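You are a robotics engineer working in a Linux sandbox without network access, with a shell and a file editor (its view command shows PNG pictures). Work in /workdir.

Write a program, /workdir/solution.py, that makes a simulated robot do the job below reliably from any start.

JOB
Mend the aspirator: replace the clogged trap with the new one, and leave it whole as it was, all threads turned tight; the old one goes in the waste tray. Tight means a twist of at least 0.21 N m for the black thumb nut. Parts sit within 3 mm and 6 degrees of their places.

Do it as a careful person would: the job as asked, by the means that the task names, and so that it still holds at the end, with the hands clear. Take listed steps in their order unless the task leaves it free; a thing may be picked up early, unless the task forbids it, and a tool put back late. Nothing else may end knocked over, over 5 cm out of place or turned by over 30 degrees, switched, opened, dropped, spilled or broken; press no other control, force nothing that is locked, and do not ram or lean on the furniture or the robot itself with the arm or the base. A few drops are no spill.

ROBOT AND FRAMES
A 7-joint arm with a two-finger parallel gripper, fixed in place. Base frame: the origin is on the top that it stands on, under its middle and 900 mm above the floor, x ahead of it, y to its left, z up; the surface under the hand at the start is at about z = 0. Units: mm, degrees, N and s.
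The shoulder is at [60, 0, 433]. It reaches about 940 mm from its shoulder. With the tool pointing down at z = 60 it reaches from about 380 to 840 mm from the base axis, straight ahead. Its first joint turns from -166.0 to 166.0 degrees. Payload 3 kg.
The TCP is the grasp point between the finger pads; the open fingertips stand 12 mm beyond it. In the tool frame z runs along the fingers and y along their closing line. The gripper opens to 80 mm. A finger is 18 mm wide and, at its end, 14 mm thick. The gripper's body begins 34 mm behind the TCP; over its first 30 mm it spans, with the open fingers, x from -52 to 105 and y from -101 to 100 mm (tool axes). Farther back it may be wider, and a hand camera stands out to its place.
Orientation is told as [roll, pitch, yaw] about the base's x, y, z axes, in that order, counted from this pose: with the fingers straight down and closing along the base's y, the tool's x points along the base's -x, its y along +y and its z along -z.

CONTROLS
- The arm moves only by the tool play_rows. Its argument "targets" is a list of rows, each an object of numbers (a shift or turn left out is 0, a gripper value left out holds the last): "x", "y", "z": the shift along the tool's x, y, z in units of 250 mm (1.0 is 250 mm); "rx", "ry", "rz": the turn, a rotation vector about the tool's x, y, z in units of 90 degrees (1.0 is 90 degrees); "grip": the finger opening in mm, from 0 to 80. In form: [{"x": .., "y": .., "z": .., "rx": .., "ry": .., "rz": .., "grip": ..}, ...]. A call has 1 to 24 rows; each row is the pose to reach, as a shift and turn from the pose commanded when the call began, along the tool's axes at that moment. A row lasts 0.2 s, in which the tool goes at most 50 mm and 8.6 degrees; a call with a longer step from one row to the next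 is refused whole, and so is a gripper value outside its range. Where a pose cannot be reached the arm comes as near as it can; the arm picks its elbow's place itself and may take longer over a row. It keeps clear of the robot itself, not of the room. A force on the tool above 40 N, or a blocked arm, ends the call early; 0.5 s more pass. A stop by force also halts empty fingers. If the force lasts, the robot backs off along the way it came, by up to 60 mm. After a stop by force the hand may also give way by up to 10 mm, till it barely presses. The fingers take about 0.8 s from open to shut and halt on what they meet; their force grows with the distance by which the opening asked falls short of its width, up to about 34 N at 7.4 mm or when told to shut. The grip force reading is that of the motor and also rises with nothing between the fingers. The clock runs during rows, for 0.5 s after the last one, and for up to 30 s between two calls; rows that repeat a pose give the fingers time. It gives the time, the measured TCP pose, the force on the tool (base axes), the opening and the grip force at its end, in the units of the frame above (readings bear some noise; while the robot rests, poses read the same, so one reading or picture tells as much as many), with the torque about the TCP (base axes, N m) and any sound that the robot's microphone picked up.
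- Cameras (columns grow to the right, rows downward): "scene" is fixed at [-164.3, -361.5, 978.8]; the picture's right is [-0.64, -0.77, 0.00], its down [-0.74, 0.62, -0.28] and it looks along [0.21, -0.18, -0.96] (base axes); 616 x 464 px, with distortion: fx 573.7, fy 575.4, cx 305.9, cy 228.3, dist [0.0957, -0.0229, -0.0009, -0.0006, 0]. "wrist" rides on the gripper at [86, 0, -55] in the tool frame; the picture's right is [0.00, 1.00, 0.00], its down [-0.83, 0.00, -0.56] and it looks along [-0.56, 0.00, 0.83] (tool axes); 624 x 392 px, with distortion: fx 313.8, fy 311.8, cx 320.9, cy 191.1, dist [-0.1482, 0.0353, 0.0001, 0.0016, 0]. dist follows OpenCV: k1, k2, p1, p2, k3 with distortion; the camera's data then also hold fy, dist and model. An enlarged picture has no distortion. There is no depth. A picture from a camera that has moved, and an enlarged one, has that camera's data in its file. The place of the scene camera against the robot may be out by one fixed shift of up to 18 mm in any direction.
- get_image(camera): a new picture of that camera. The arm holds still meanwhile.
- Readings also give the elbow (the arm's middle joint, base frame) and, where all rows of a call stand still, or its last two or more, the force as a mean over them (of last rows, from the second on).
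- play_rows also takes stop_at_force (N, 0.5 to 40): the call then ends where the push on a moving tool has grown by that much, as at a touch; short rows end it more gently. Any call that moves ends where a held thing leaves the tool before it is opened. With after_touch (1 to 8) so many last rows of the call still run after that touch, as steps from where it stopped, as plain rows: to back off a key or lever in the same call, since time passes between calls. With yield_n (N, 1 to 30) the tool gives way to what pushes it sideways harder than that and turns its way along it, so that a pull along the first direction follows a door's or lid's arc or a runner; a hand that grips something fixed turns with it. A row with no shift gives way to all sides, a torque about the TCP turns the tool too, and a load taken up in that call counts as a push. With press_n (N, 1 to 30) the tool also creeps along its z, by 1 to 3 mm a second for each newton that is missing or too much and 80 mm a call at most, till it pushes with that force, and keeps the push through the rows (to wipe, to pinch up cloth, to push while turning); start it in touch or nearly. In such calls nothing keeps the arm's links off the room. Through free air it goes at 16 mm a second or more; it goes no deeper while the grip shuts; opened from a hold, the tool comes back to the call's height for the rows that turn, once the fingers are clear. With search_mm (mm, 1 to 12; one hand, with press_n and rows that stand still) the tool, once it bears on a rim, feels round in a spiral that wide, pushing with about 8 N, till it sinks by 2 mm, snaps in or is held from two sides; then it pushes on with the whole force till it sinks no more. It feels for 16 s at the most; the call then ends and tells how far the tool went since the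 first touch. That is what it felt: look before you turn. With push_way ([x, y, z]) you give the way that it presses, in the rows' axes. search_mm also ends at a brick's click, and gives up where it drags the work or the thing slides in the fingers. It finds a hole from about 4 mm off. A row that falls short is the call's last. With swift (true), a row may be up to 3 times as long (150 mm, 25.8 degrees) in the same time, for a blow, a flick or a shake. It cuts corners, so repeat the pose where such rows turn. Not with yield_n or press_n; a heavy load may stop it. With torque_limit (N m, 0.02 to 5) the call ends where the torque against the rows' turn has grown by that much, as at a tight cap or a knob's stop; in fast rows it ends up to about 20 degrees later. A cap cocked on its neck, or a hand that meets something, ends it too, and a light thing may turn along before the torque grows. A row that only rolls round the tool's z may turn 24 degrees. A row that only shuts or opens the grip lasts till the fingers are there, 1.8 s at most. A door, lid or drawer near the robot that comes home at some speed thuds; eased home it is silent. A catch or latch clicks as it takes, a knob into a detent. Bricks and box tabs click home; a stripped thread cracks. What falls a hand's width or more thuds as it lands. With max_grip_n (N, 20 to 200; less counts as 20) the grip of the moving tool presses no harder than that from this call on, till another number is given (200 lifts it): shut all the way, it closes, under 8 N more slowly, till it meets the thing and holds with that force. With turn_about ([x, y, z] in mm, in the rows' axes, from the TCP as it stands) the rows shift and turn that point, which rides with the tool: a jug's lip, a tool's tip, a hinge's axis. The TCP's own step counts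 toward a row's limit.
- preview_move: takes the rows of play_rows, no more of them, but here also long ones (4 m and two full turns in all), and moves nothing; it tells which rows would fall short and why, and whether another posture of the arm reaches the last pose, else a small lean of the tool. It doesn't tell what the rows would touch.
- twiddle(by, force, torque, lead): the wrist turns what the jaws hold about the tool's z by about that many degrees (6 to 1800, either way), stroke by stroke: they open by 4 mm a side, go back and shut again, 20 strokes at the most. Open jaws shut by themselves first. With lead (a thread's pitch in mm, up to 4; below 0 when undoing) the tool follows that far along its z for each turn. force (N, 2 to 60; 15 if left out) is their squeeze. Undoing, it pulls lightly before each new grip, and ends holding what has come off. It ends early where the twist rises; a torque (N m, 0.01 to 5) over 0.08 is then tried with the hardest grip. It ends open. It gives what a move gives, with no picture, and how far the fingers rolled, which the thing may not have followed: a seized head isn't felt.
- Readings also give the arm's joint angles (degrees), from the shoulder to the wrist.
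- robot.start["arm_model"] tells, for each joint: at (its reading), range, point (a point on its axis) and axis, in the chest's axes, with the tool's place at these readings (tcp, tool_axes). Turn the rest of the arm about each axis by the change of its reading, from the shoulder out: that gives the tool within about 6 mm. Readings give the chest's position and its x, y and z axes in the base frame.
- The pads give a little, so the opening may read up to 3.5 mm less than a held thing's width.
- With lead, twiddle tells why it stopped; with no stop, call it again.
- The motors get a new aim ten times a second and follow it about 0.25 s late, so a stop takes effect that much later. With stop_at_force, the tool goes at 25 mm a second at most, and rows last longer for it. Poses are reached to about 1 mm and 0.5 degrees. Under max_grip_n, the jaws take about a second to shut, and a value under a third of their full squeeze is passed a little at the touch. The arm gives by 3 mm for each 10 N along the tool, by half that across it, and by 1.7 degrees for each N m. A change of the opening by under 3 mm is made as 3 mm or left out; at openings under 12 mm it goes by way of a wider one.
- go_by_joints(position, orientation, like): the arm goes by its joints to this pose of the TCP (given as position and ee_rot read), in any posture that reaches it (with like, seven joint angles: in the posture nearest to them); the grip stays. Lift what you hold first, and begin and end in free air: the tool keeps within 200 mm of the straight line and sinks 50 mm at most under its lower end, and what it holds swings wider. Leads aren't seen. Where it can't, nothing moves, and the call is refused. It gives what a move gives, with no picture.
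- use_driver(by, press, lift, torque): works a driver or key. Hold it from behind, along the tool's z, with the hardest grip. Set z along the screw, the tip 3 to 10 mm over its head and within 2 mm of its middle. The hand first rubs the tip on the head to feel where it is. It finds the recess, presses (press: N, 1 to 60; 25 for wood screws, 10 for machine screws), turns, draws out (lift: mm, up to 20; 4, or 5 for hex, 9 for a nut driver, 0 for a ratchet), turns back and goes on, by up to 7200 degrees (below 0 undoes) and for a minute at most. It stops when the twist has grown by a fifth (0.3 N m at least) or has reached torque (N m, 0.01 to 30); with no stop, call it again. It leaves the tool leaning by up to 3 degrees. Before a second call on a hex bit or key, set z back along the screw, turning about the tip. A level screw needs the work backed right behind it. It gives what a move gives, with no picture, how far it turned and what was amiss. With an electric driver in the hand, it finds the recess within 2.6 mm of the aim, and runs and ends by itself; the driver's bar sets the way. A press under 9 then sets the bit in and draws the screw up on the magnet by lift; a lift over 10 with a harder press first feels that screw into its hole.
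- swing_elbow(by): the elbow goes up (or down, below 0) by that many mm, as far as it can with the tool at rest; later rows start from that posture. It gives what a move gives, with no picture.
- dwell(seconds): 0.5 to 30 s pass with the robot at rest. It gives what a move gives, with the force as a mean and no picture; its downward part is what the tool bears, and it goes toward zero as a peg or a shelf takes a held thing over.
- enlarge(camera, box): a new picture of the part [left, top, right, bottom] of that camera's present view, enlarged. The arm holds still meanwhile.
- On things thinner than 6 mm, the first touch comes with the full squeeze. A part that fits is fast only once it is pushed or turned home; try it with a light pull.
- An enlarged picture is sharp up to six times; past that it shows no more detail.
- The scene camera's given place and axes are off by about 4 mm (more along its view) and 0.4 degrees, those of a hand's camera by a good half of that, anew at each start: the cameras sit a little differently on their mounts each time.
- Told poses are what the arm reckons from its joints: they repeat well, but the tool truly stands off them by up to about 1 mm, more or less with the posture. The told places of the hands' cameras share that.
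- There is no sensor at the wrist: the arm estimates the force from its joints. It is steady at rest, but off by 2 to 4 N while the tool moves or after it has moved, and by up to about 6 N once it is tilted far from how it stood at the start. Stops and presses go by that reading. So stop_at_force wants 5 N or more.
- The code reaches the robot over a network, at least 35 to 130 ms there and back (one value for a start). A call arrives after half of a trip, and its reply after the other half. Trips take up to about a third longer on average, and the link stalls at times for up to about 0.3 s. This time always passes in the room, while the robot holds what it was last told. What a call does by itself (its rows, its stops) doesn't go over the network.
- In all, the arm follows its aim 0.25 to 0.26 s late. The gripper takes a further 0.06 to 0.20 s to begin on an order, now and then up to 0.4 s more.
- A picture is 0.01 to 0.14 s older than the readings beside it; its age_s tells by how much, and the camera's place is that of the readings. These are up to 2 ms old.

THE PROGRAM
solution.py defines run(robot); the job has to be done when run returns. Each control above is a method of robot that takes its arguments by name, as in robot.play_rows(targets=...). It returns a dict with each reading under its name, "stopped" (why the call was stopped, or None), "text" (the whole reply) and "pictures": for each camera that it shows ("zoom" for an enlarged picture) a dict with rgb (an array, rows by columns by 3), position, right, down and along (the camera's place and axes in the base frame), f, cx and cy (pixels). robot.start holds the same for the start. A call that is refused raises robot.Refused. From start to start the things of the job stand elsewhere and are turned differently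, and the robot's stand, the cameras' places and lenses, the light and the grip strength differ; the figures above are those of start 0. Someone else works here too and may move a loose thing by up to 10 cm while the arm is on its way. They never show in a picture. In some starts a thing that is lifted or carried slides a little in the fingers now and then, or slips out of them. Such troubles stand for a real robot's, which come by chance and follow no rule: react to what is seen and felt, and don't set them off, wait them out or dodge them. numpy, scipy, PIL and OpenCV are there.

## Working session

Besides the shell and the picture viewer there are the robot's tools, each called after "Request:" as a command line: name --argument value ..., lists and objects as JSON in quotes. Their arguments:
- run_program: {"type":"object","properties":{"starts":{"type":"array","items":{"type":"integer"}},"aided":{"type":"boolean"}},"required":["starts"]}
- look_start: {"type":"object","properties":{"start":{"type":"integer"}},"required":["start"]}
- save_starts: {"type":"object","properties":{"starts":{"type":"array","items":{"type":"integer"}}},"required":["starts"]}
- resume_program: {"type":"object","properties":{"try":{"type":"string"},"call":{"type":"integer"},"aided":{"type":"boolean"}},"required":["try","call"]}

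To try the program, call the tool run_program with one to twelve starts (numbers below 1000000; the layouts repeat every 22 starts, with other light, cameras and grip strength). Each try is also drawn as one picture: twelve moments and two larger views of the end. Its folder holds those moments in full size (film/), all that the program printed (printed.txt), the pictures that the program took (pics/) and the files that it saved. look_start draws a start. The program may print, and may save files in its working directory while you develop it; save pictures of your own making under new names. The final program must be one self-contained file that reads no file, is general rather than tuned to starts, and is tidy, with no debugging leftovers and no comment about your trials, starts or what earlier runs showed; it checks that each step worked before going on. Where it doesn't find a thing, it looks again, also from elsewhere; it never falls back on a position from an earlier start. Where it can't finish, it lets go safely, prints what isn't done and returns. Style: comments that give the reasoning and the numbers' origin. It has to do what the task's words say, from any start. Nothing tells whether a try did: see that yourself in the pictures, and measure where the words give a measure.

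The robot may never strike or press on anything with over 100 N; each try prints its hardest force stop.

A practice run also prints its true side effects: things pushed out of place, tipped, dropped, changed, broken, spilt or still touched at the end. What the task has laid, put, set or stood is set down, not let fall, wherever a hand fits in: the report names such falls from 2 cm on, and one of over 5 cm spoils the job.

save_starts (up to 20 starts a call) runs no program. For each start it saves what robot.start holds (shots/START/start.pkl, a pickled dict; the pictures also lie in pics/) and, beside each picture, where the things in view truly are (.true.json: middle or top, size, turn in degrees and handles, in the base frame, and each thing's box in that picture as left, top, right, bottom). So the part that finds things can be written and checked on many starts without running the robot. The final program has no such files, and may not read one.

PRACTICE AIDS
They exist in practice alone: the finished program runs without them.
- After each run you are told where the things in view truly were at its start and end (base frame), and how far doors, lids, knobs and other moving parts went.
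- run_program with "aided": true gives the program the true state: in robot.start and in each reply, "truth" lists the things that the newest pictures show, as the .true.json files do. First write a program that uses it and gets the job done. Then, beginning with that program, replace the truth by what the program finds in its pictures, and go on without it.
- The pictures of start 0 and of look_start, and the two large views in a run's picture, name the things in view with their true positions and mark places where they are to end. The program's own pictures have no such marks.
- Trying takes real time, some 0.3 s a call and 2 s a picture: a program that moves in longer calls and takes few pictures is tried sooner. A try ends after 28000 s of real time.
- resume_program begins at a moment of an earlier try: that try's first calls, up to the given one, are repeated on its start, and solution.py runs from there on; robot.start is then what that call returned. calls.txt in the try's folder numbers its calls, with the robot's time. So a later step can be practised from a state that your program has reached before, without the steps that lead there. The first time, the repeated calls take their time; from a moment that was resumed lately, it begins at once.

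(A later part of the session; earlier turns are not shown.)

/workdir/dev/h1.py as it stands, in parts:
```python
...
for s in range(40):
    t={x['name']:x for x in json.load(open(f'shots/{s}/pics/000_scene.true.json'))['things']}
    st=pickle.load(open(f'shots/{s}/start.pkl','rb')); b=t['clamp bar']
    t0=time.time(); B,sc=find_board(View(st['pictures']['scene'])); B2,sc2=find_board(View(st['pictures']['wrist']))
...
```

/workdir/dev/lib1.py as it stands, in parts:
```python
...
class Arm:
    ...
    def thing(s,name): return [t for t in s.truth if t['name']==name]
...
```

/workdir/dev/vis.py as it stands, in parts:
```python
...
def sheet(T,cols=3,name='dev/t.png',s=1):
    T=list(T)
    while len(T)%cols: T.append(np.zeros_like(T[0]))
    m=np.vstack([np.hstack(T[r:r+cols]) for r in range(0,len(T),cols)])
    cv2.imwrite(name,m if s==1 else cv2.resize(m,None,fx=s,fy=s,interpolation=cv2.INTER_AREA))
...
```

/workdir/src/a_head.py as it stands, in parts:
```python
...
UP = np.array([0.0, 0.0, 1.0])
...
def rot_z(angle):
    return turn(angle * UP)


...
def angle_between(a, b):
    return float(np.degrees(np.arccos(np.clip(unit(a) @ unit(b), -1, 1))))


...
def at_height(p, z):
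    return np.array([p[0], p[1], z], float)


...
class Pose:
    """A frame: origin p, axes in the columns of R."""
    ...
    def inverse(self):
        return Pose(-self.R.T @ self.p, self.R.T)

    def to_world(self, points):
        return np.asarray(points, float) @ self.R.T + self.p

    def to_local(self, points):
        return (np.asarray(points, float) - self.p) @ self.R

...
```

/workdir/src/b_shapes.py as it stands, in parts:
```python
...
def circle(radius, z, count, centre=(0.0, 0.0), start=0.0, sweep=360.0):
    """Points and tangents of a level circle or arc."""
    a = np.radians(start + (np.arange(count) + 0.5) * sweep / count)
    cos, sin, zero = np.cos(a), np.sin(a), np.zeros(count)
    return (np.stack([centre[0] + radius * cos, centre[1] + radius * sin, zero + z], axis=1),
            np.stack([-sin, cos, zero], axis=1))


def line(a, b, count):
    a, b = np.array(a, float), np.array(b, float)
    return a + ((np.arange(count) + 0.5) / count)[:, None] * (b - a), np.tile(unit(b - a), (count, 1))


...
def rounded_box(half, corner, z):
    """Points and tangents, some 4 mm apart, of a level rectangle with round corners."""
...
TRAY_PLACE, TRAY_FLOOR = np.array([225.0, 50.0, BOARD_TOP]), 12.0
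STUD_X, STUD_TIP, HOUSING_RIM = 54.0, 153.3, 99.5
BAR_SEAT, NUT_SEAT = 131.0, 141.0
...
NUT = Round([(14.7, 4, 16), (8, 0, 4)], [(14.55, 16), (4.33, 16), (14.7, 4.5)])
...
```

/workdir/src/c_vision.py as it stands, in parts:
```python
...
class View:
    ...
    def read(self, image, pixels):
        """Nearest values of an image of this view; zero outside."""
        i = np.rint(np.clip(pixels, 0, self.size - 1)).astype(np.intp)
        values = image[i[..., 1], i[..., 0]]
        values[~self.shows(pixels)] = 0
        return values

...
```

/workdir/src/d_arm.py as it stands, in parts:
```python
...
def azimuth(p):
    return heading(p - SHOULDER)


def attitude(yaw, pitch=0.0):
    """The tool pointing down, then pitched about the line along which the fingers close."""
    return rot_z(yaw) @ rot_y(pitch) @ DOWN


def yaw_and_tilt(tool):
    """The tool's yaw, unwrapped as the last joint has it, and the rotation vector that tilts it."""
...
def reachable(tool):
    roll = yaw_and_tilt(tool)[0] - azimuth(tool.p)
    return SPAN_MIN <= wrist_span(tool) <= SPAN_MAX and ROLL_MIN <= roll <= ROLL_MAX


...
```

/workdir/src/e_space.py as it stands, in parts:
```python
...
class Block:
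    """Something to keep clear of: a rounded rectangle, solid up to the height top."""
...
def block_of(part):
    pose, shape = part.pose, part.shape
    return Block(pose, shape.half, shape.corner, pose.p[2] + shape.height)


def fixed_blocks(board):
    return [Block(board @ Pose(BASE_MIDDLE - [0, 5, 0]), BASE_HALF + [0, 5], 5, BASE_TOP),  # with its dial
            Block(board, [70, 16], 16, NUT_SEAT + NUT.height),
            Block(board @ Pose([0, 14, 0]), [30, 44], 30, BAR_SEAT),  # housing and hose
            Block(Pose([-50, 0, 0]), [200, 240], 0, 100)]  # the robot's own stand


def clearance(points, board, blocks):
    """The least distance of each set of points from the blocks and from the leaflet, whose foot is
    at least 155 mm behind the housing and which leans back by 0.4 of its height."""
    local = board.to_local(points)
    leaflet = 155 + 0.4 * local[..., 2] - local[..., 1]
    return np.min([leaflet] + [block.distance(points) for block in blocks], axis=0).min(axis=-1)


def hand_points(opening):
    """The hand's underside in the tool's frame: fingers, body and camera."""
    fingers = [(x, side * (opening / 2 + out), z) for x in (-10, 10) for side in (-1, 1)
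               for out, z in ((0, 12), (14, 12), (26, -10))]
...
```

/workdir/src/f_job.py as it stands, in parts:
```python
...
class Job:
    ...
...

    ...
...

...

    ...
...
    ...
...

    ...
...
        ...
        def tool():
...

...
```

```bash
    body = lattice([40, 100, 0], 20) - 34 * UP
    camera = lattice([25, 25, 0], 25) + [80, 0, -34]
    return np.vstack([fingers, body, camera])
E
cat > src/f_job.py <<'E'

# --------------------------------------------------------------------------------------- job

CLEAR_HEIGHT = NUT_SEAT + NUT.height + 22  # what travels keeps above this
GOOD_FIT = 0.5  # true fits score 0.6 to 0.95, chance ones up to about 0.35
# A stroke is 11 rows of 24 degrees, in the middle of the last joint's range.
STROKE, STROKE_START = 262.0, -86.0
TIGHT = 0.36  # N m: the 0.21 asked for and three times the noise of a mean of three readings


class Job:
    def __init__(self, robot):
        self.robot, self.arm = robot, Arm(robot)
        self.board = None
        self.held = None
        self.nuts = [Part("thumb nut", NUT, "black", NUT_SEAT, 15, 28, STUD_TIP - THREAD_START, side * STUD_X)
                     for side in (-1, 1)]
        # The holds keep the fingertips 1.5 to 4 mm over whatever lies under them in the stack.
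        self.bar = Part("clamp bar", BAR, "steel", BAR_SEAT, 13.5, 23.2, STUD_TIP - BAR_SEAT)
        self.dome = Part("dome", DOME, "clear", 103, 21, 57.6, 20)
        self.baffle = Part("baffle", BAFFLE, "blue", 91, 28, 25, 9)
        self.old_trap = Part("clogged trap", TRAP, "brown", 54.5, 60, 12, 45)
        self.new_trap = Part("new trap", TRAP, "yellow", 54.5, 60, 12, 45)
        self.tray = Part("waste tray", TRAY, "red")
        self.dome.opening = 80.0
        self.things = [*self.nuts, self.bar, self.dome, self.baffle, self.old_trap, self.new_trap, self.tray]
        self.steps = [("find the aspirator, the tray and the new trap", self.find_kit)]
        for part in (*self.nuts, self.bar, self.dome, self.baffle):
            self.add_step(f"take off the {part.name}", part, self.park)
        self.add_step("put the clogged trap in the tray", self.old_trap, self.discard)
        for part in (self.new_trap, self.baffle, self.dome, self.bar):
            self.add_step(f"fit the {part.name}", part, self.fit_in)
        for nut in self.nuts:
            self.add_step("screw on the thumb nut", nut, self.screw_on)
        self.steps.append(("tighten the thumb nuts", self.tighten_both))

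    def add_step(self, text, part, deliver):
        def step():
            if self.held is not part:
                self.take(part)
            deliver(part)
        self.steps.append((text, step))

    def do(self):
        """Each step is tried until it works, backing off after a mishap."""
        while self.steps:
            for attempt in range(6):
                try:
                    if attempt:
                        self.back_off()
                    self.steps[0][1]()
                    break
                except Mishap as mishap:
                    print(f"Trying again to {self.steps[0][0]}: {mishap}")
            else:
                raise Trouble("it went wrong six times")
            self.steps.pop(0)

    def back_off(self):
        if self.arm.least_width is None:
            self.held = None
            self.arm.grip(min(self.arm.width + 10, 80))
        self.arm.rise(max(0.0, self.travel_height() - self.arm.aim.p[2]), step=20)

    def withdraw(self):
        """Set down what is still held and take the hand away."""
        try:
            if self.held is not None and self.arm.least_width is not None:
                self.back_off()
                self.park(self.held)
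        except (Mishap, Trouble, self.robot.Refused) as problem:
            print(f"The {self.held.name} could not be set down: {problem}")
        try:
            self.arm.rise(max(0.0, 280 - self.arm.aim.p[2]))
        except (Mishap, self.robot.Refused) as problem:
            print(f"The hand could not be raised: {problem}")

    # ---- where things are

    def seat(self, part):
        return self.board @ Pose(part.place)

    def in_stack(self, part):
        return part.pose is not None and part.pose.p[2] > BASE_TOP

    def lying_about(self, but=None):
        return [thing for thing in self.things
                if thing.pose is not None and not self.in_stack(thing) and thing not in (but, self.held)]

    def blocks(self, but=None):
        return fixed_blocks(self.board) + [block_of(thing) for thing in self.lying_about(but)]

    def travel_height(self):
        return CLEAR_HEIGHT + (12 if self.held is None else self.held.hold)

    def go(self, goal, opening=None):
        self.arm.travel(goal, self.travel_height(), opening)

    def along_bar(self):
        """The yaw at which the hand fits between the studs, with the camera on the robot's side."""
        away = abs(wrap(self.board.yaw - azimuth(self.board.p))) < 90
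        return self.board.yaw + (0 if away else 180)

    def find_kit(self):
        self.find_aspirator()
        self.calibrate()
        for part in (*self.nuts, self.bar, self.dome, self.baffle, self.old_trap):
            part.pose = self.seat(part)
        for thing in (self.new_trap, self.tray):
            self.search_for(thing)

    def find_aspirator(self):
        """The fixed camera tells roughly where it is; the hand camera has to confirm it. The arm
        may hide it from the fixed camera, so it moves aside for further looks."""
        for swing in (0, 35, -70, 105):
            if swing:
                side = azimuth(self.arm.aim.p) + swing
                side = float(np.clip(side, -120, 120))
                self.arm.move(Pose(at_height(SHOULDER, 450) + 450 * rot_z(side)[:, 0], attitude(side)))
            scene = View(self.robot.get_image(camera="scene")["pictures"]["scene"])
            self.board, score = max(find_board(scene), find_board(self.arm.look()), key=lambda f: f[1])
            if score < 1.2:  # true finds score 1.6 to 2.3
                continue
            self.arm.travel(Pose(at_height(self.board.p, 290), attitude(self.along_bar())), 330, 80)
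            self.board, quality = fit(self.arm.look(), CLAMP, self.board, self.board,
                                      [45, 45, 0, 0, 0, 7], [5, 5, 0, 0, 0, 3], 2.5)
            if quality > 0.4:
                return
        raise Trouble("the aspirator is not to be seen")

    def calibrate(self):
        """The hand camera sits some mm off its told place. Seen from four sides and two heights,
        the nuts give its true mount and the board's frame together."""
        sights = []
        for height, roll in ((275, 0), (235, -86), (235, 0), (235, 88), (235, 176)):
            self.arm.move(Pose(at_height(self.board.p, height), attitude(azimuth(self.board.p) + roll)))
            for nut in self.nuts:
                guess = self.seat(nut)
                view = self.arm.zoom(NUT, guess, 12)
                pose, quality = fit(view, NUT, guess, guess, [9, 9, 0, 0, 0, 0], [3, 3, 3, 0, 0, 0])
                if quality > GOOD_FIT:
                    sights.append((view, nut.place + NUT.height * UP, view.project(pose.p + NUT.height * UP)))
        if len(sights) < 7:
            raise Mishap("the nuts were not seen clearly")

        def frame(values):
            return Pose([*values[6:8], 0], rot_z(values[8]))

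        def misfit(values):
            errors = [values[:3] / 2.5, values[3:6] / 0.25]  # the mount's stated errors
            for view, top, pixel in sights:
                view.set_mount(values[:6])
                point = frame(values).to_world(top)
                errors.append((view.project(point) - pixel) / view.scale(point) / 0.2)
            return np.concatenate(errors)

        values = least_squares(misfit, np.r_[np.zeros(6), self.board.p[:2], self.board.yaw],
                               loss="soft_l1", f_scale=2).x
        self.arm.mount, self.board = values[:6], frame(values)

    def scan(self, view, thing, around, radius):
        """The best (quality, pose) of a thing standing within radius of a point, in a wide picture.
        The search goes by tiles, since the outline changes with the angle of view."""
        shape, turns = thing.shape, not isinstance(thing.shape, Round)
        others = [other.pose.p for other in self.lying_about(thing) if other is not self.tray]
        finds = []
        for offset in lattice([radius, radius, 0], 70):
            tile = Pose(at_height(around + self.board.R @ offset, BOARD_TOP), self.board.R)
            if (outside_box(self.board.to_local(tile.p), BOARD_HALF) > 60
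                    or not view.shows(view.project(tile.p), -30)):
                continue
            for score, pose in search(view, shape, tile, tile, [36, 36, 0, 0, 0, 90 * turns], 3.0):
                if all(apart(pose.p, other) > 20 for other in others):
                    finds.append((score * colour_match(view, shape, pose, thing.colour), pose))
        best = (0.0, None)
        for _, pose in sorted(finds, key=lambda f: -f[0])[:3]:
            pose, quality = fit(view, shape, pose, pose, [3, 3, 0, 0, 0, 3 * turns], [3, 3, 0, 0, 0, 3 * turns], 1.5)
            quality *= ramp(colour_match(view, shape, pose, thing.colour), 0.2, 0.6)
            best = max(best, (quality, pose), key=lambda f: f[0])
        return best

    def search_for(self, thing):
        """Look over the board, from its front and then from its ends, nearest places first."""
        last = TRAY_PLACE if thing is self.tray else -TRAY_PLACE
        last = last if thing.pose is None else self.board.to_local(thing.pose.p)
        places = sorted((-170, 0, 170), key=lambda x: abs(x - last[0]))
        for turned, y in ((90, -20), (0, 0), (180, 0)):
            for x in places:
                p = self.board.to_world([x, y, 270])
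                yaw = yaw_and_tilt(Pose(p, attitude(self.board.yaw + turned)))[0]
                yaw = np.clip(yaw, azimuth(p) + ROLL_MIN, azimuth(p) + ROLL_MAX)
                self.go(Pose(p, attitude(yaw)), 80 if self.held is None else None)
                quality, pose = self.scan(self.arm.look(), thing, p, 210)
                if quality > GOOD_FIT:
                    thing.pose = pose
                    return
        raise Trouble(f"the {thing.name} is not to be seen")

    def glance(self):
        """Someone may have moved something: check what lies near the hand."""
        view = self.arm.look()
        for thing in self.lying_about():
            if apart(thing.pose.p, self.arm.tool.p) > 250 or thing is self.old_trap:
                continue
            quality = fit(view, thing.shape, thing.pose, thing.pose, [3, 3, 0, 0, 0, 0], [3, 3, 0, 0, 0, 0], 1.5)[1]
            if quality < GOOD_FIT:
                quality, pose = self.scan(view, thing, thing.pose.p, 70)
                if quality > GOOD_FIT + 0.1:
                    thing.pose = pose

    def see(self, part, guess, span, upright=False):
        """A close look at a part within span mm of a guess. With upright, its place is known and
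        its height is in question. Returns its pose, or None."""
        spin = 0 if isinstance(part.shape, Round) else 1
        spans = [1, 1, span, 0, 0, 0] if upright else [span, span, 0, 0, 0, 0.6 * span * spin]
        play = [0.3, 0.3, 3, 0, 0, spin] if upright else [3, 3, 0.3, 0, 0, 3 * spin]
        view = self.arm.zoom(part.shape, guess, span + 3)
        pose, quality = fit(view, part.shape, guess, guess, spans, play, 1.0)
        return pose if quality > GOOD_FIT else None

    # ---- taking

    def grasp_for(self, part):
        """The tool's pose to grip a part: in the stack along the bar, on the board with the most
        room, as upright as the reach allows and, if that does as well, as it was let go."""
        p = part.pose.p + part.hold * UP
        if self.in_stack(part):
            return Pose(p, attitude(self.along_bar(), self.tray_lean() if part is self.old_trap else 0))
        yaws = part.pose.yaw + (np.array([0, 180]) if part is self.bar else np.arange(0, 360, 10))
        wanted = self.arm.aim if part.last_grasp is None else part.last_grasp
        blocks, hand = self.blocks(part), hand_points(part.opening)
        best = (-np.inf, None)
        for yaw in yaws:
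            for pitch in sorted(range(-44, 45, 2), key=abs):
                tool = Pose(p + 9 * np.sin(np.radians(abs(pitch))) * UP * (part.hold < 20), attitude(yaw, pitch))
                if reachable(tool):
                    room = min(clearance(tool.to_world(hand), self.board, blocks), 15)
                    merit = room - 0.5 * abs(pitch) - 0.02 * angle_between(tool.R[:, 1], wanted.R[:, 1])
                    best = max(best, (merit, tool), key=lambda f: f[0])
                    break
        if best[1] is None:
            raise Trouble(f"the {part.name} is out of reach")
        return best[1]

    def tray_lean(self):
        """A tray near the robot is reached only with a leaning tool. The trap is taken with that
        lean, so that it is set down upright; up to 14 degrees the hand fits between the studs."""
        p = at_height(self.tray_spots()[0], TRAY_FLOOR + self.old_trap.hold)
        tool = leaned(Pose(p, attitude(azimuth(p))))
        return float(np.clip(yaw_and_tilt(tool)[1] @ rot_z(azimuth(p))[:, 1], 0, 14))

    def take(self, part):
        if part in self.nuts and self.in_stack(part):
            return self.unscrew(part)
        arm, stacked = self.arm, self.in_stack(part)
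        for _ in range(3):
            tool = self.grasp_for(part)
            self.go(tool.raised(75), part.opening)
            pose = self.see(part, part.pose, 4, True) if stacked else self.see(part, part.pose, 12)
            if pose is not None or part is self.old_trap and stacked:
                break
            self.search_for(part)
        else:
            raise Mishap(f"the {part.name} is not seen from close by")
        if not stacked:
            part.pose, part.last_grasp = pose, tool
            tool = self.grasp_for(part)
        over = part.shape.height - part.hold + 18  # the fingertips 6 mm over its top
        self.go(tool.raised(over))
        arm.settle(tool.raised(over))
        if not stacked:
            pose = self.see(part, part.pose, 5)
            if pose is None or apart(pose.p, part.pose.p) > 2:
                raise Mishap(f"the {part.name} has moved")
        if arm.move(tool, step=5, stop_at_force=9):
            raise Mishap("the fingers met something")
        arm.settle(tool)
        self.close_on(part)
        if arm.rise(part.entry + 8 if stacked else 20, step=5, stop_at_force=20):
            raise Mishap(f"the {part.name} is stuck")

    def close_on(self, part):
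        self.arm.grip(0)
        if abs(self.arm.width - part.width) > 3:
            raise Mishap(f"the jaws read {self.arm.width:.0f} mm on the {part.name}")
        self.held, self.arm.least_width = part, part.width - 4.5
        part.in_hand = self.arm.tool.inverse() @ part.pose

    def let_go(self, part):
        """Open, and lift the fingers clear."""
        arm = self.arm
        part.pose, part.last_grasp = arm.tool @ part.in_hand, arm.aim
        self.held, arm.least_width = None, None
        arm.grip(part.opening)
        arm.rise(75, step=15)

    def measure_hold(self, part):
        """See how the part sits in the fingers: it can slide along the pads and pitch between them."""
        view = self.arm.zoom(part.shape, self.arm.tool @ part.in_hand, 9)
        for slide, pitch, step in ((5, 8, 1.0), (14, 35, 1.6)):
            pose, quality = fit(view, part.shape, self.arm.tool @ part.in_hand, self.arm.tool,
                                [slide, 0, slide, 0, pitch, 0], [3, 1, 3, 0.5, 2, 1.0 * (part is self.bar)], step)
            if quality > GOOD_FIT:
                part.in_hand = self.arm.tool.inverse() @ pose
                return True
        return False

    # ---- setting down

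    def set_down(self, part, target):
        """Stand the held part at a pose, by touch."""
        self.go((target @ part.in_hand.inverse()).raised(25))
        self.measure_hold(part)
        tool = target @ part.in_hand.inverse()
        if self.arm.move(tool.raised(4), step=5, stop_at_force=8):
            raise Mishap("something is in the way")
        if not self.arm.move(tool.raised(-12), step=2.5, stop_at_force=7):
            raise Mishap("nothing was felt under it")
        self.let_go(part)

    def parking_place(self, part):
        """A free place on the board: with room for part and hand, near the aspirator, and away
        from the board's front edge, beyond which the table ends."""
        grasp = part.in_hand.inverse()
        points = np.vstack([rounded_box(part.shape.half, part.shape.corner, 0)[0][::2], [[0, 0, 0]]])
        hand = grasp.to_world(hand_points(part.opening))
        spots = self.board.to_world(lattice([*BOARD_HALF, 0], 10) + BOARD_TOP * UP)
        reach = np.linalg.norm((spots - SHOULDER)[:, :2], axis=1)
        spots = spots[(reach > 335) & (reach < 740)]
        blocks, choices = self.blocks(), []
        for yaw in self.board.yaw + np.arange(0, 360, 30):
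            plan = spots[:, None] + points @ rot_z(yaw).T
            local = self.board.to_local(plan)
            margin = -outside_box(local, BOARD_HALF).max(axis=1)
            room = np.minimum(clearance(plan, self.board, blocks) - 5, margin + 10)
            free = np.flatnonzero((room > 0) & (margin > 0))
            room = np.minimum(room[free], clearance(spots[free, None] + hand @ rot_z(yaw).T, self.board, blocks))
            swing = angle_between((rot_z(yaw) @ grasp.R)[:, 0], self.arm.aim.R[:, 0])
            merit = (10 * np.minimum(room, 14) - 0.3 * np.linalg.norm(spots[free] - self.board.p, axis=1)
                     + np.minimum(local[free, :, 1].min(axis=1) + 100, 0) - 0.1 * swing)
            choices += [(m, spots[i], yaw) for m, i, r in zip(merit, free, room) if r > 2]
        for _, spot, yaw in sorted(choices, key=lambda c: -c[0]):
            if reachable(Pose(spot, rot_z(yaw)) @ grasp):
                return Pose(spot, rot_z(yaw))
        raise Trouble(f"there is no room for the {part.name}")

    def park(self, part):
        self.measure_hold(part)
        for _ in range(3):
            target = self.parking_place(part)
            tool = target @ part.in_hand.inverse()
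            self.go(Pose(at_height(tool.p, self.travel_height()), tool.R))
            before = [thing.pose for thing in self.lying_about()]
            self.glance()
            if before == [thing.pose for thing in self.lying_about()]:
                break
        self.set_down(part, target)
        part.pose = Pose(at_height(part.pose.p, BOARD_TOP), rot_z(part.pose.yaw))

    def tray_spots(self):
        """Places in the tray with 8 mm of room round the trap, easiest to reach first."""
        spots = self.tray.pose.to_world(lattice(TRAY.half - 3 - TRAP.radius - 8, 4))
        cost = [apart(p, self.tray.pose.p) + 5 * max(320 - apart(p, SHOULDER), apart(p, SHOULDER) - 740, 0)
                for p in spots]
        return spots[np.argsort(cost)]

    def discard(self, trap):
        self.measure_hold(trap)
        for _ in range(3):
            spot = at_height(self.tray_spots()[0], TRAY_FLOOR)
            yaw = azimuth(spot) - yaw_and_tilt(trap.in_hand.inverse())[0]
            target = Pose(spot, rot_z(yaw))
            self.go((target @ trap.in_hand.inverse()).raised(60))
            pose = self.see(self.tray, self.tray.pose, 12)
            if pose is None:
                self.search_for(self.tray)
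            else:
                moved, self.tray.pose = apart(pose.p, self.tray.pose.p), pose
                if moved < 5:
                    break
        else:
            raise Mishap("the tray is not seen from close by")
        self.set_down(trap, target)

    # ---- fitting

    def lower_onto(self, part, seat, yaw):
        """Bring the held part down into its seat, the tool at about this yaw. The part's own turn
        is free, except for the bar's."""
        arm = self.arm

        def tool():
            grasp = part.in_hand.inverse()
            spin = yaw - yaw_and_tilt(Pose(seat.p, seat.R) @ grasp)[0]
            return seat @ Pose(np.zeros(3), rot_z(180 * round(spin / 180) if part is self.bar else spin)) @ grasp

        self.measure_hold(part)
        self.go(tool().raised(part.entry + 14))
        if not self.measure_hold(part):
            raise Mishap(f"the {part.name} is not seen in the fingers")
        arm.settle(tool().raised(part.entry + 3))
        arm.move(Pose(at_height(arm.aim.p, tool().p[2] - 6), arm.aim.R), step=2.5, stop_at_force=12)
        if arm.tool.p[2] - tool().p[2] > 2:
            self.feel_in(tool())
        gap = arm.tool.p[2] - tool().p[2]
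        if gap > 2:
            raise Mishap(f"the {part.name} stops {gap:.0f} mm over its seat")

    def feel_in(self, tool):
        """Caught on an edge: circle round the aim under a light push, then press on."""
        arm = self.arm
        pressing = Pose(at_height(tool.p, arm.tool.p[2] - 2), tool.R)  # 2 mm of give are 7 N
        arm.play([pressing.shifted(rot_z(60 * k)[:, 0] * min(0.25 * k, 2.0, 0.7 * (17 - k))) for k in range(18)])
        arm.move(tool.raised(-6), step=2.5, stop_at_force=10)

    def fit_in(self, part):
        seat = self.seat(part)
        self.lower_onto(part, seat, self.along_bar())
        self.let_go(part)
        pose = self.see(part, seat, 5, True)
        if pose is None or abs(pose.p[2] - seat.p[2]) > 1.5:
            raise Mishap(f"the {part.name} is not home")
        part.pose = seat

    # ---- threads

    def over_nut(self, nut, roll):
        """Put the open fingers round a nut on its stud."""
        tool = Pose(nut.pose.p + nut.hold * UP, attitude(azimuth(nut.pose.p) + roll))
        self.go(tool.raised(20), nut.width + 12)
        self.arm.settle(tool.raised(20))
        if self.arm.move(tool, step=5, stop_at_force=9):
            raise Mishap("the fingers met something")
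        self.arm.settle(tool)

    def follow_nut(self, nut):
        """See how high the nut between the open fingers stands, and go to that height."""
        pose = self.see(nut, nut.pose, 3, True)
        if pose is None:
            raise Mishap("the nut is not seen on its stud")
        nut.pose = Pose(at_height(self.seat(nut).p, pose.p[2]), nut.pose.R)
        self.arm.move(Pose(at_height(self.arm.aim.p, pose.p[2] + nut.hold), self.arm.aim.R))

    def stroke(self, nut, angle, squeeze=200):
        self.arm.roll(angle, 0, max_grip_n=squeeze)
        if abs(self.arm.width - nut.width) > 3:
            raise Mishap(f"the jaws read {self.arm.width:.0f} mm on the nut")
        nut.pose = nut.pose.raised(angle / 360 * PITCH)

    def unscrew(self, nut):
        arm = self.arm
        self.over_nut(nut, STROKE_START)
        for _ in range(16):  # nine strokes bring it off
            self.follow_nut(nut)
            self.stroke(nut, STROKE)
            if nut.pose.p[2] > THREAD_START - 0.5:
                # A light pull: on its thread the nut holds the tool back by most of the way.
                self.close_on(nut)
                start, aim = arm.tool.p[2], arm.aim
                arm.rise(4.5, step=1.5)
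                if arm.tool.p[2] - start > 2.8 and not arm.rise(nut.entry + 8, step=2.5, stop_at_force=10):
                    return
                arm.move(aim)
                self.held, arm.least_width = None, None
            arm.roll(-STROKE, nut.width + 12)
        raise Mishap("the nut does not come off")

    def screw_on(self, nut):
        """Set the nut on its stud and run it down to a third of a turn short of the bar."""
        arm = self.arm
        start = Pose(at_height(self.seat(nut).p, THREAD_START), self.board.R)
        self.lower_onto(nut, start, azimuth(start.p) + STROKE_START + STROKE)
        arm.rise(0.7)
        nut.pose = start
        self.held, arm.least_width = None, None
        for _ in range(16):
            angle = min(STROKE, (nut.pose.p[2] - NUT_SEAT) / PITCH * 360 - 120)
            if angle < 30:
                arm.rise(40, step=15)
                return
            self.stroke(nut, -angle, 20)  # so softly held, it turns the fingers aside at 0.45 N m
            arm.roll(angle, nut.width + 12)
            self.follow_nut(nut)
        raise Mishap("the nut does not go down")

    def tighten(self, nut):
        """Turn in small steps until the twist is there. The reading has an offset that changes
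        with the posture, so it is first taken over the same steps with open fingers."""
        arm, step = self.arm, 6.0
        for _ in range(4):
            self.over_nut(nut, STROKE_START + STROKE)
            self.follow_nut(nut)

            def twist():
                arm.roll(-step)
                return arm.reply["wrist_torque"][2]

            offset = np.mean([twist() for _ in range(7)][1:])
            arm.grip(0, max_grip_n=200)
            twists = []
            for _ in range(int(STROKE / step) - 7):
                twists.append(twist() - offset)
                if len(twists) >= 3 and np.mean(twists[-3:]) > TIGHT and min(twists[-3:]) > 0.21:
                    arm.grip(nut.width + 12)
                    self.follow_nut(nut)
                    arm.rise(40, step=15)
                    if abs(nut.pose.p[2] - NUT_SEAT) > 2:
                        raise Trouble("a thumb nut is tight before the stack is closed")
                    return
            arm.grip(nut.width + 12)
        raise Mishap("the nut does not get tight")

    def tighten_both(self):
        """The one nut eases the other, so the first is tried again."""
        for nut in (self.nuts[1], self.nuts[0], self.nuts[1]):
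            self.tighten(nut)


def run(robot):
    job = Job(robot)
    try:
        job.do()
    except (Trouble, robot.Refused) as problem:
        print(f"Stopped: {problem}. Not done: " + "; ".join(text for text, _ in job.steps) + ".")
    job.withdraw()
E
cat > dev/hook.py <<'E'

# ---- practice hook (not part of the final program)
import pickle as _pk, time as _tm, traceback as _tb
_LOG=[]; _TR=open('trace.txt','w'); _J=[None]; _N=[0]
def _t(*a): print(*a,file=_TR,flush=True)
def _r(v,n=1): return np.round(np.asarray(v,float),n).tolist()
_fit=fit
_names={id(v):k for k,v in dict(NUT=NUT,BAR=BAR,DOME=DOME,BAFFLE=BAFFLE,TRAP=TRAP,TRAY=TRAY,CLAMP=CLAMP).items()}
def _stack(): return '/'.join(f.name for f in _tb.extract_stack() if f.name not in('run','do','step','fit','_stack','_note','<module>','_run','send','play','main','<listcomp>') and f.filename==_run.__code__.co_filename)
def fit(view,shape,pose,frame,spans,play,step=0.8):
    p,q=_fit(view,shape,pose,frame,spans,play,step); j=_J[0]
    if not hasattr(view,'idx'):
        view.idx=len(_LOG); e={k:v for k,v in view.picture.items() if k!='rgb'}
        e.update(jpg=cv2.imencode('.jpg',view.picture['rgb'][...,::-1],[1,93])[1].tobytes(),tool=(j.arm.tool.p,j.arm.tool.R),width=j.arm.width,mount=j.arm.mount,fits=[],tag=_stack(),board=(j.board.p,j.board.R)); _LOG.append(e)
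    _LOG[view.idx]['fits'].append((_names.get(id(shape)),p.p,p.R,q,pose.p,pose.R))
    h=j.arm.tool.inverse()@p
    _t('  fit',view.idx,_stack(),_names.get(id(shape)),'q %.2f'%q,'board',_r(j.board.to_local(p.p),2),'d',_r(frame.R.T@(p.p-pose.p),2),'tilt %.1f'%p.tilt,'hand',_r(h.p,2))
    return p,q
_note0=Arm.note
def _note(self,r):
    _note0(self,r); j=_J[0]; _N[0]+=1
    b=j.board if j is not None and j.board is not None else Pose([0,0,0])
    _t(r['time_s'],_stack(),_r(b.to_local(self.tool.p)),_r(r['ee_rot']),'F',r['wrist_force'],'T',r['wrist_torque'][2],'w',r['width'],'q',[int(v) for v in r['joint angles']][2:4],(r['stopped'] or '')[:110],[l for l in r['text'].split('\n') if 'sound' in l or 'hear' in l] or '')
Arm.note=_note
_init=Job.__init__
def _i(self,robot): _init(self,robot); _J[0]=self
Job.__init__=_i
_run=run
def run(robot):
    t0=_tm.time()
    try: _run(robot)
    finally:
        _pk.dump(_LOG,open('log.pkl','wb')); j=_J[0]
        _t('mount',_r(j.arm.mount,2),'board',_r(j.board.p,2),j.board.yaw)
        print('sim',j.arm.reply['time_s'],'real',int(_tm.time()-t0),'cpu',int(_tm.process_time()))
E
cat > dev/build.sh <<'E'
#!/bin/bash
# build.sh [hook files...]
cd /workdir; cat src/[a-z]_*.py "$@" > solution.py; python3 -m py_compile solution.py && wc -l solution.py
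E
chmod +x dev/build.sh; dev/build.sh dev/hook.py; python3 -m pyflakes solution.py 2>&1 | head
cat > dev/vis.py <<'E'
import pickle,sys,time,glob
for f in sorted(glob.glob('src/[a-z]_*.py')): exec(open(f).read())
def mk(e,mount=None):
    if 'jpg' in e: e=dict(e,rgb=cv2.imdecode(np.frombuffer(e['jpg'],np.uint8),1)[...,::-1])
    return View(e,e.get('mount',np.zeros(6)) if mount is None else mount,(Pose(*e['tool']),e['width'] or 80))
def draw(view,items,tag=''):
    im=np.zeros((392,624,3),np.uint8); a=view.rgb[:392,:624,::-1].astype(np.uint8); im[:a.shape[0],:a.shape[1]]=a
    for shape,pose in items:
        for u in view.project(pose.to_world(visible_outline(view,shape,pose)[0])): cv2.circle(im,tuple(int(v) for v in (u*8).round()),9,(0,0,255),-1,cv2.LINE_AA,3)
    cv2.putText(im,tag,(4,14),0,0.5,(0,255,255),1); return im
def sheet(T,cols=3,name='dev/t.png',s=1):
    T=list(T)
    while len(T)%cols: T.append(np.zeros_like(T[0]))
    m=np.vstack([np.hstack(T[r:r+cols]) for r in range(0,len(T),cols)])
    cv2.imwrite(name,m if s==1 else cv2.resize(m,None,fx=s,fy=s,interpolation=cv2.INTER_AREA))
def load(r): return pickle.load(open(glob.glob(f'runs/{r}/log.pkl')[0],'rb'))
np.set_printoptions(suppress=True,precision=2,linewidth=160)
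E
cat > dev/show.py <<'E'
# show.py RUN cols scale idx... (idx may be RUN:idx)
exec(open('dev/vis.py').read())
T=[];C={}
for a in sys.argv[4:]:
    r,i=a.split(':') if ':' in a else (sys.argv[1],a)
    if r not in C: C[r]=load(r)
    e=C[r][int(i)]; best={}
    for f in e['fits']:
        if f[0] not in best or f[3]>best[f[0]][3]: best[f[0]]=f
    T.append(draw(mk(e),[(globals()[f[0]],Pose(f[1],f[2])) for f in best.values() if f[0]],f"{a} {e['tag'][-40:]} "+' '.join('%.2f'%f[3] for f in best.values())))
sheet(T,int(sys.argv[2]),s=float(sys.argv[3]))
E
```

```text
1277 solution.py
python3.13: No module named pyflakes
```

```bash
cd /workdir && cat > dev/h2.py <<'E'
exec(open('dev/vis.py').read())
import json,types
T=[]
for s in range(22):
    t={x['name']:x for x in json.load(open(f'shots/{s}/pics/000_scene.true.json'))['things']}
    st=pickle.load(open(f'shots/{s}/start.pkl','rb')); b=t['clamp bar']
    J=Job(types.SimpleNamespace(start=st)); J.board=B=Pose(at_height(b['centre'],0),rot_z(b['yaw']))
    J.new_trap.pose=Pose(at_height(t['new trap']['centre'],8)); J.tray.pose=B@Pose(TRAY_PLACE)
    im=np.full((330,660,3),255,np.uint8); px=lambda P:(B.to_local(P)[:,:2]*[1,-1]+[330,180]).astype(np.int32)
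    cv2.polylines(im,[px(B.to_world([[-310,-135,8],[310,-135,8],[310,135,8],[-310,135,8]]))],True,(0,0,0)); cv2.polylines(im,[px(B.to_world([[-92,-63,50],[92,-63,50],[92,78,50],[-92,78,50]]))],True,(0,0,0))
    t0=time.time(); out=[]
    for p in (*J.nuts,J.bar,J.dome,J.baffle):
        p.pose=J.seat(p); tool=J.grasp_for(p)
        if p in J.nuts: tool=Pose(tool.p,attitude(azimuth(tool.p)+176))
        J.arm.aim=tool; p.in_hand=tool.inverse()@p.pose; J.held=p
        p.pose=J.parking_place(p); J.held=None; g=p.pose@p.in_hand.inverse()
        out.append(round(float(clearance(g.to_world(hand_points(p.opening)),B,J.blocks(p)))))
        for u in px(g.to_world(hand_points(p.opening)[:12])): cv2.circle(im,tuple(map(int,u)),1,(0,0,255),-1)
        cv2.line(im,*[tuple(map(int,u)) for u in px(g.to_world([[0,0,0],[50,0,0]]))],(0,160,0))
    for p in J.lying_about():
        for u in px(p.pose.to_world(rounded_box(p.shape.half,p.shape.corner,0)[0])): cv2.circle(im,tuple(map(int,u)),2,(255,0,0),-1)
    g=J.grasp_for(J.new_trap); y,ti=yaw_and_tilt(g)
    print(s,out,'new: roll',round(y-azimuth(g.p)),'tilt',round(np.linalg.norm(ti)),'room',round(float(clearance(g.to_world(hand_points(30)),B,J.blocks(J.new_trap)))),'lean',round(J.tray_lean()),round(time.time()-t0,1))
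    cv2.putText(im,str(s),(4,20),0,0.7,(0,0,0),2); T.append(im)
sheet(T,4,s=0.6)
E
python3 dev/h2.py
```

```text
Traceback (most recent call last):
  File "/workdir/dev/h2.py", line 23, in <module>
    print(s,out,'new: roll',round(y-azimuth(g.p)),'tilt',round(np.linalg.norm(ti)),'room',round(float(clearance(g.to_world(hand_points(30)),B,J.blocks(J.new_trap)))),'lean',round(J.tray_lean()),round(time.time()-t0,1))
                                                                                                                                                                                   ~~~~~~~~~~~^^
  File "<string>", line 248, in tray_lean
  File "<string>", line 362, in tray_spots
  File "<string>", line 93, in to_world
ValueError: matmul: Input operand 1 has a mismatch in its core dimension 0, with gufunc signature (n?,k),(k,m?)->(n?,m?) (size 3 is different from 2)
```

```bash
cd /workdir && sed -i 's/lattice(TRAY.half - 3 - TRAP.radius - 8, 4)/lattice([*(TRAY.half - 3 - TRAP.radius - 8), 0], 4)/' src/f_job.py && python3 dev/h2.py
```

```text
0 [20, 15, 16, 21, 18] new: roll 43 tilt 0 room 6 lean 0 1.3
1 [14, 18, 17, 14, 20] new: roll -72 tilt 0 room 29 lean 0 1.3
2 [14, 18, 16, 14, 20] new: roll -57 tilt 0 room 23 lean 0 1.3
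3 [18, 20, 16, 16, 10] new: roll 12 tilt 0 room 21 lean 0 1.3
4 [19, 16, 16, 14, 31] new: roll -72 tilt 0 room 6 lean 14 1.4
5 [21, 21, 16, 14, 9] new: roll -53 tilt 0 room 25 lean 0 1.3
6 [20, 16, 16, 11, 10] new: roll 69 tilt 0 room 30 lean 0 1.2
7 [18, 20, 16, 16, 10] new: roll -70 tilt 0 room 15 lean 0 1.3
8 [20, 18, 16, 17, 9] new: roll -52 tilt 0 room 24 lean 0 1.3
9 [18, 19, 14, 10, 18] new: roll 5 tilt 0 room 18 lean 0 1.3
10 [20, 18, 16, 11, 10] new: roll 191 tilt 0 room 21 lean 0 1.2
11 [20, 20, 16, 13, 19] new: roll 14 tilt 0 room 16 lean 0 1.4
12 [20, 16, 16, 15, 30] new: roll -69 tilt 0 room 26 lean 11 1.3
13 [18, 20, 16, 16, 18] new: roll -92 tilt 0 room -3 lean 0 1.3
14 [20, 21, 16, 16, 9] new: roll 43 tilt 0 room 15 lean 0 1.1
15 [20, 16, 16, 14, 9] new: roll 42 tilt 0 room 6 lean 0 1.2
16 [20, 20, 18, 4, 10] new: roll 36 tilt 0 room 6 lean 0 1.1
17 [20, 15, 16, 14, 15] new: roll 57 tilt 0 room 22 lean 0 1.3
18 [20, 16, 16, 16, 25] new: roll 41 tilt 0 room 17 lean 0 1.4
19 [16, 19, 17, 16, 18] new: roll -79 tilt 0 room 5 lean 0 1.5
20 [14, 21, 16, 16, 10] new: roll -56 tilt 0 room 25 lean 0 1.4
21 [20, 19, 16, 16, 18] new: roll -94 tilt 0 room -5 lean 0 1.4
```

View /workdir/dev/t.png

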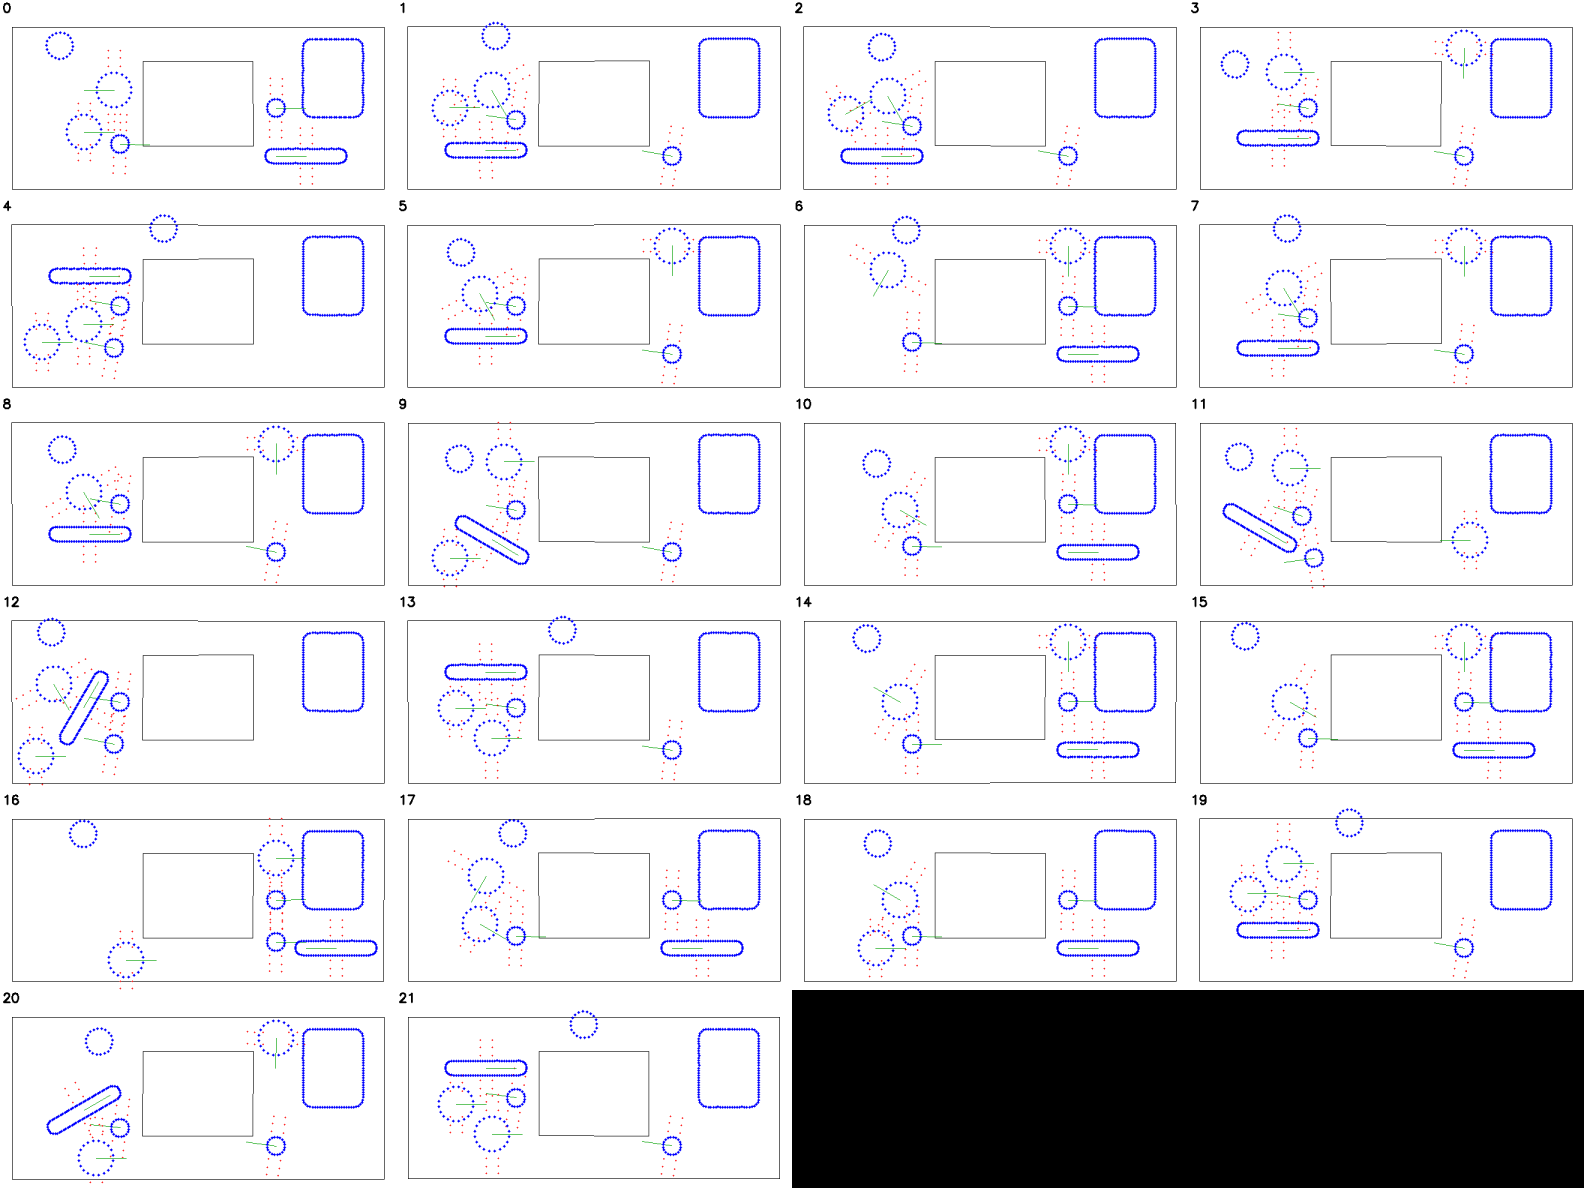

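```bash
cd /workdir && python3 - <<'E'
s=open('src/e_space.py').read()
s=s.replace('''            Block(board, [70, 16], 16, NUT_SEAT + NUT.height),
            Block(board @ Pose([0, 14, 0]), [30, 44], 30, BAR_SEAT),  # housing and hose
''','''            Block(board, [STUD_X + 8, 8], 8, STUD_TIP),
            Block(board, [30, 30], 30, HOUSING_RIM),
            Block(board @ Pose([0, 30, 0]), [12, 30], 12, 90),  # the hose
''')
open('src/e_space.py','w').write(s)
s=open('src/f_job.py').read()
s=s.replace('''        return fixed_blocks(self.board) + [block_of(thing) for thing in self.lying_about(but)]
''','''        return fixed_blocks(self.board) + [block_of(thing) for thing in self.things
                                           if thing.pose is not None and thing not in (but, self.held)]
''')
s=s.replace('''            for pitch in sorted(range(-44, 45, 2), key=abs):
                tool = Pose(p + 9 * np.sin(np.radians(abs(pitch))) * UP * (part.hold < 20), attitude(yaw, pitch))
                if reachable(tool):
                    room = min(clearance(tool.to_world(hand), self.board, blocks), 15)
                    merit = room - 0.5 * abs(pitch) - 0.02 * angle_between(tool.R[:, 1], wanted.R[:, 1])
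                    best = max(best, (merit, tool), key=lambda f: f[0])
                    break
''','''            for pitch in range(-44, 45, 4):
                tool = Pose(p + 9 * np.sin(np.radians(abs(pitch))) * UP * (part.hold < 20), attitude(yaw, pitch))
                if reachable(tool):
                    room = min(clearance(tool.to_world(hand), self.board, blocks), 12)
                    merit = room - 0.5 * abs(pitch) - 0.02 * angle_between(tool.R[:, 1], wanted.R[:, 1])
                    best = max(best, (merit, tool), key=lambda f: f[0])
''')
s=s.replace("spots = spots[(reach > 335) & (reach < 740)]","spots = spots[(reach > 325) & (reach < 745)]")
s=s.replace("merit = (10 * np.minimum(room, 14)","merit = (8 * np.minimum(room, 18)")
open('src/f_job.py','w').write(s)
E
python3 dev/h2.py | cut -c1-70 | paste - - ; dev/build.sh dev/hook.py
```

```text
0 [21, 21, 16, 19, 24] new: roll 43 tilt 4 room 13 lean 0 1.8	1 [21, 18, 20, 20, 10] new: roll -62 tilt 0 room 13 lean 0 1.9
2 [20, 18, 20, 20, 9] new: roll -57 tilt 0 room 23 lean 0 1.9	3 [21, 20, 20, 19, 26] new: roll 12 tilt 0 room 21 lean 0 1.8
4 [19, 20, 23, 24, 22] new: roll -72 tilt 0 room 13 lean 14 1.9	5 [21, 19, 23, 18, 13] new: roll -43 tilt 0 room 14 lean 0 1.8
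6 [21, 19, 16, 19, 15] new: roll 59 tilt 0 room 13 lean 0 1.8	7 [21, 20, 20, 20, 10] new: roll -70 tilt 0 room 15 lean 0 1.8
8 [20, 18, 20, 15, 9] new: roll -42 tilt 0 room 13 lean 0 1.8	9 [21, 19, 20, 10, 12] new: roll 5 tilt 0 room 18 lean 0 1.8
10 [21, 20, 18, 11, 10] new: roll -19 tilt 4 room 17 lean 0 1.6	11 [21, 20, 20, 15, 18] new: roll 14 tilt 0 room 16 lean 0 1.8
12 [20, 20, 18, 19, 18] new: roll -69 tilt 0 room 26 lean 11 1.9	13 [21, 20, 20, 25, 10] new: roll -72 tilt 8 room 13 lean 0 1.9
14 [21, 21, 18, 23, 9] new: roll 43 tilt 0 room 15 lean 0 1.6	15 [21, 21, 18, 22, 9] new: roll 52 tilt 4 room 21 lean 0 1.6
16 [21, 20, 28, 28, 10] new: roll 46 tilt 4 room 14 lean 0 1.5	17 [21, 21, 16, 22, 23] new: roll 57 tilt 0 room 22 lean 0 1.9
18 [21, 21, 18, 16, 24] new: roll 41 tilt 0 room 17 lean 0 1.7	19 [21, 19, 20, 19, 18] new: roll -79 tilt 0 room 13 lean 0 1.8
20 [19, 21, 24, 20, 10] new: roll -46 tilt 0 room 13 lean 0 1.7	21 [21, 19, 20, 25, 10] new: roll -74 tilt 4 room 11 lean 0 1.8
1278 solution.py
```

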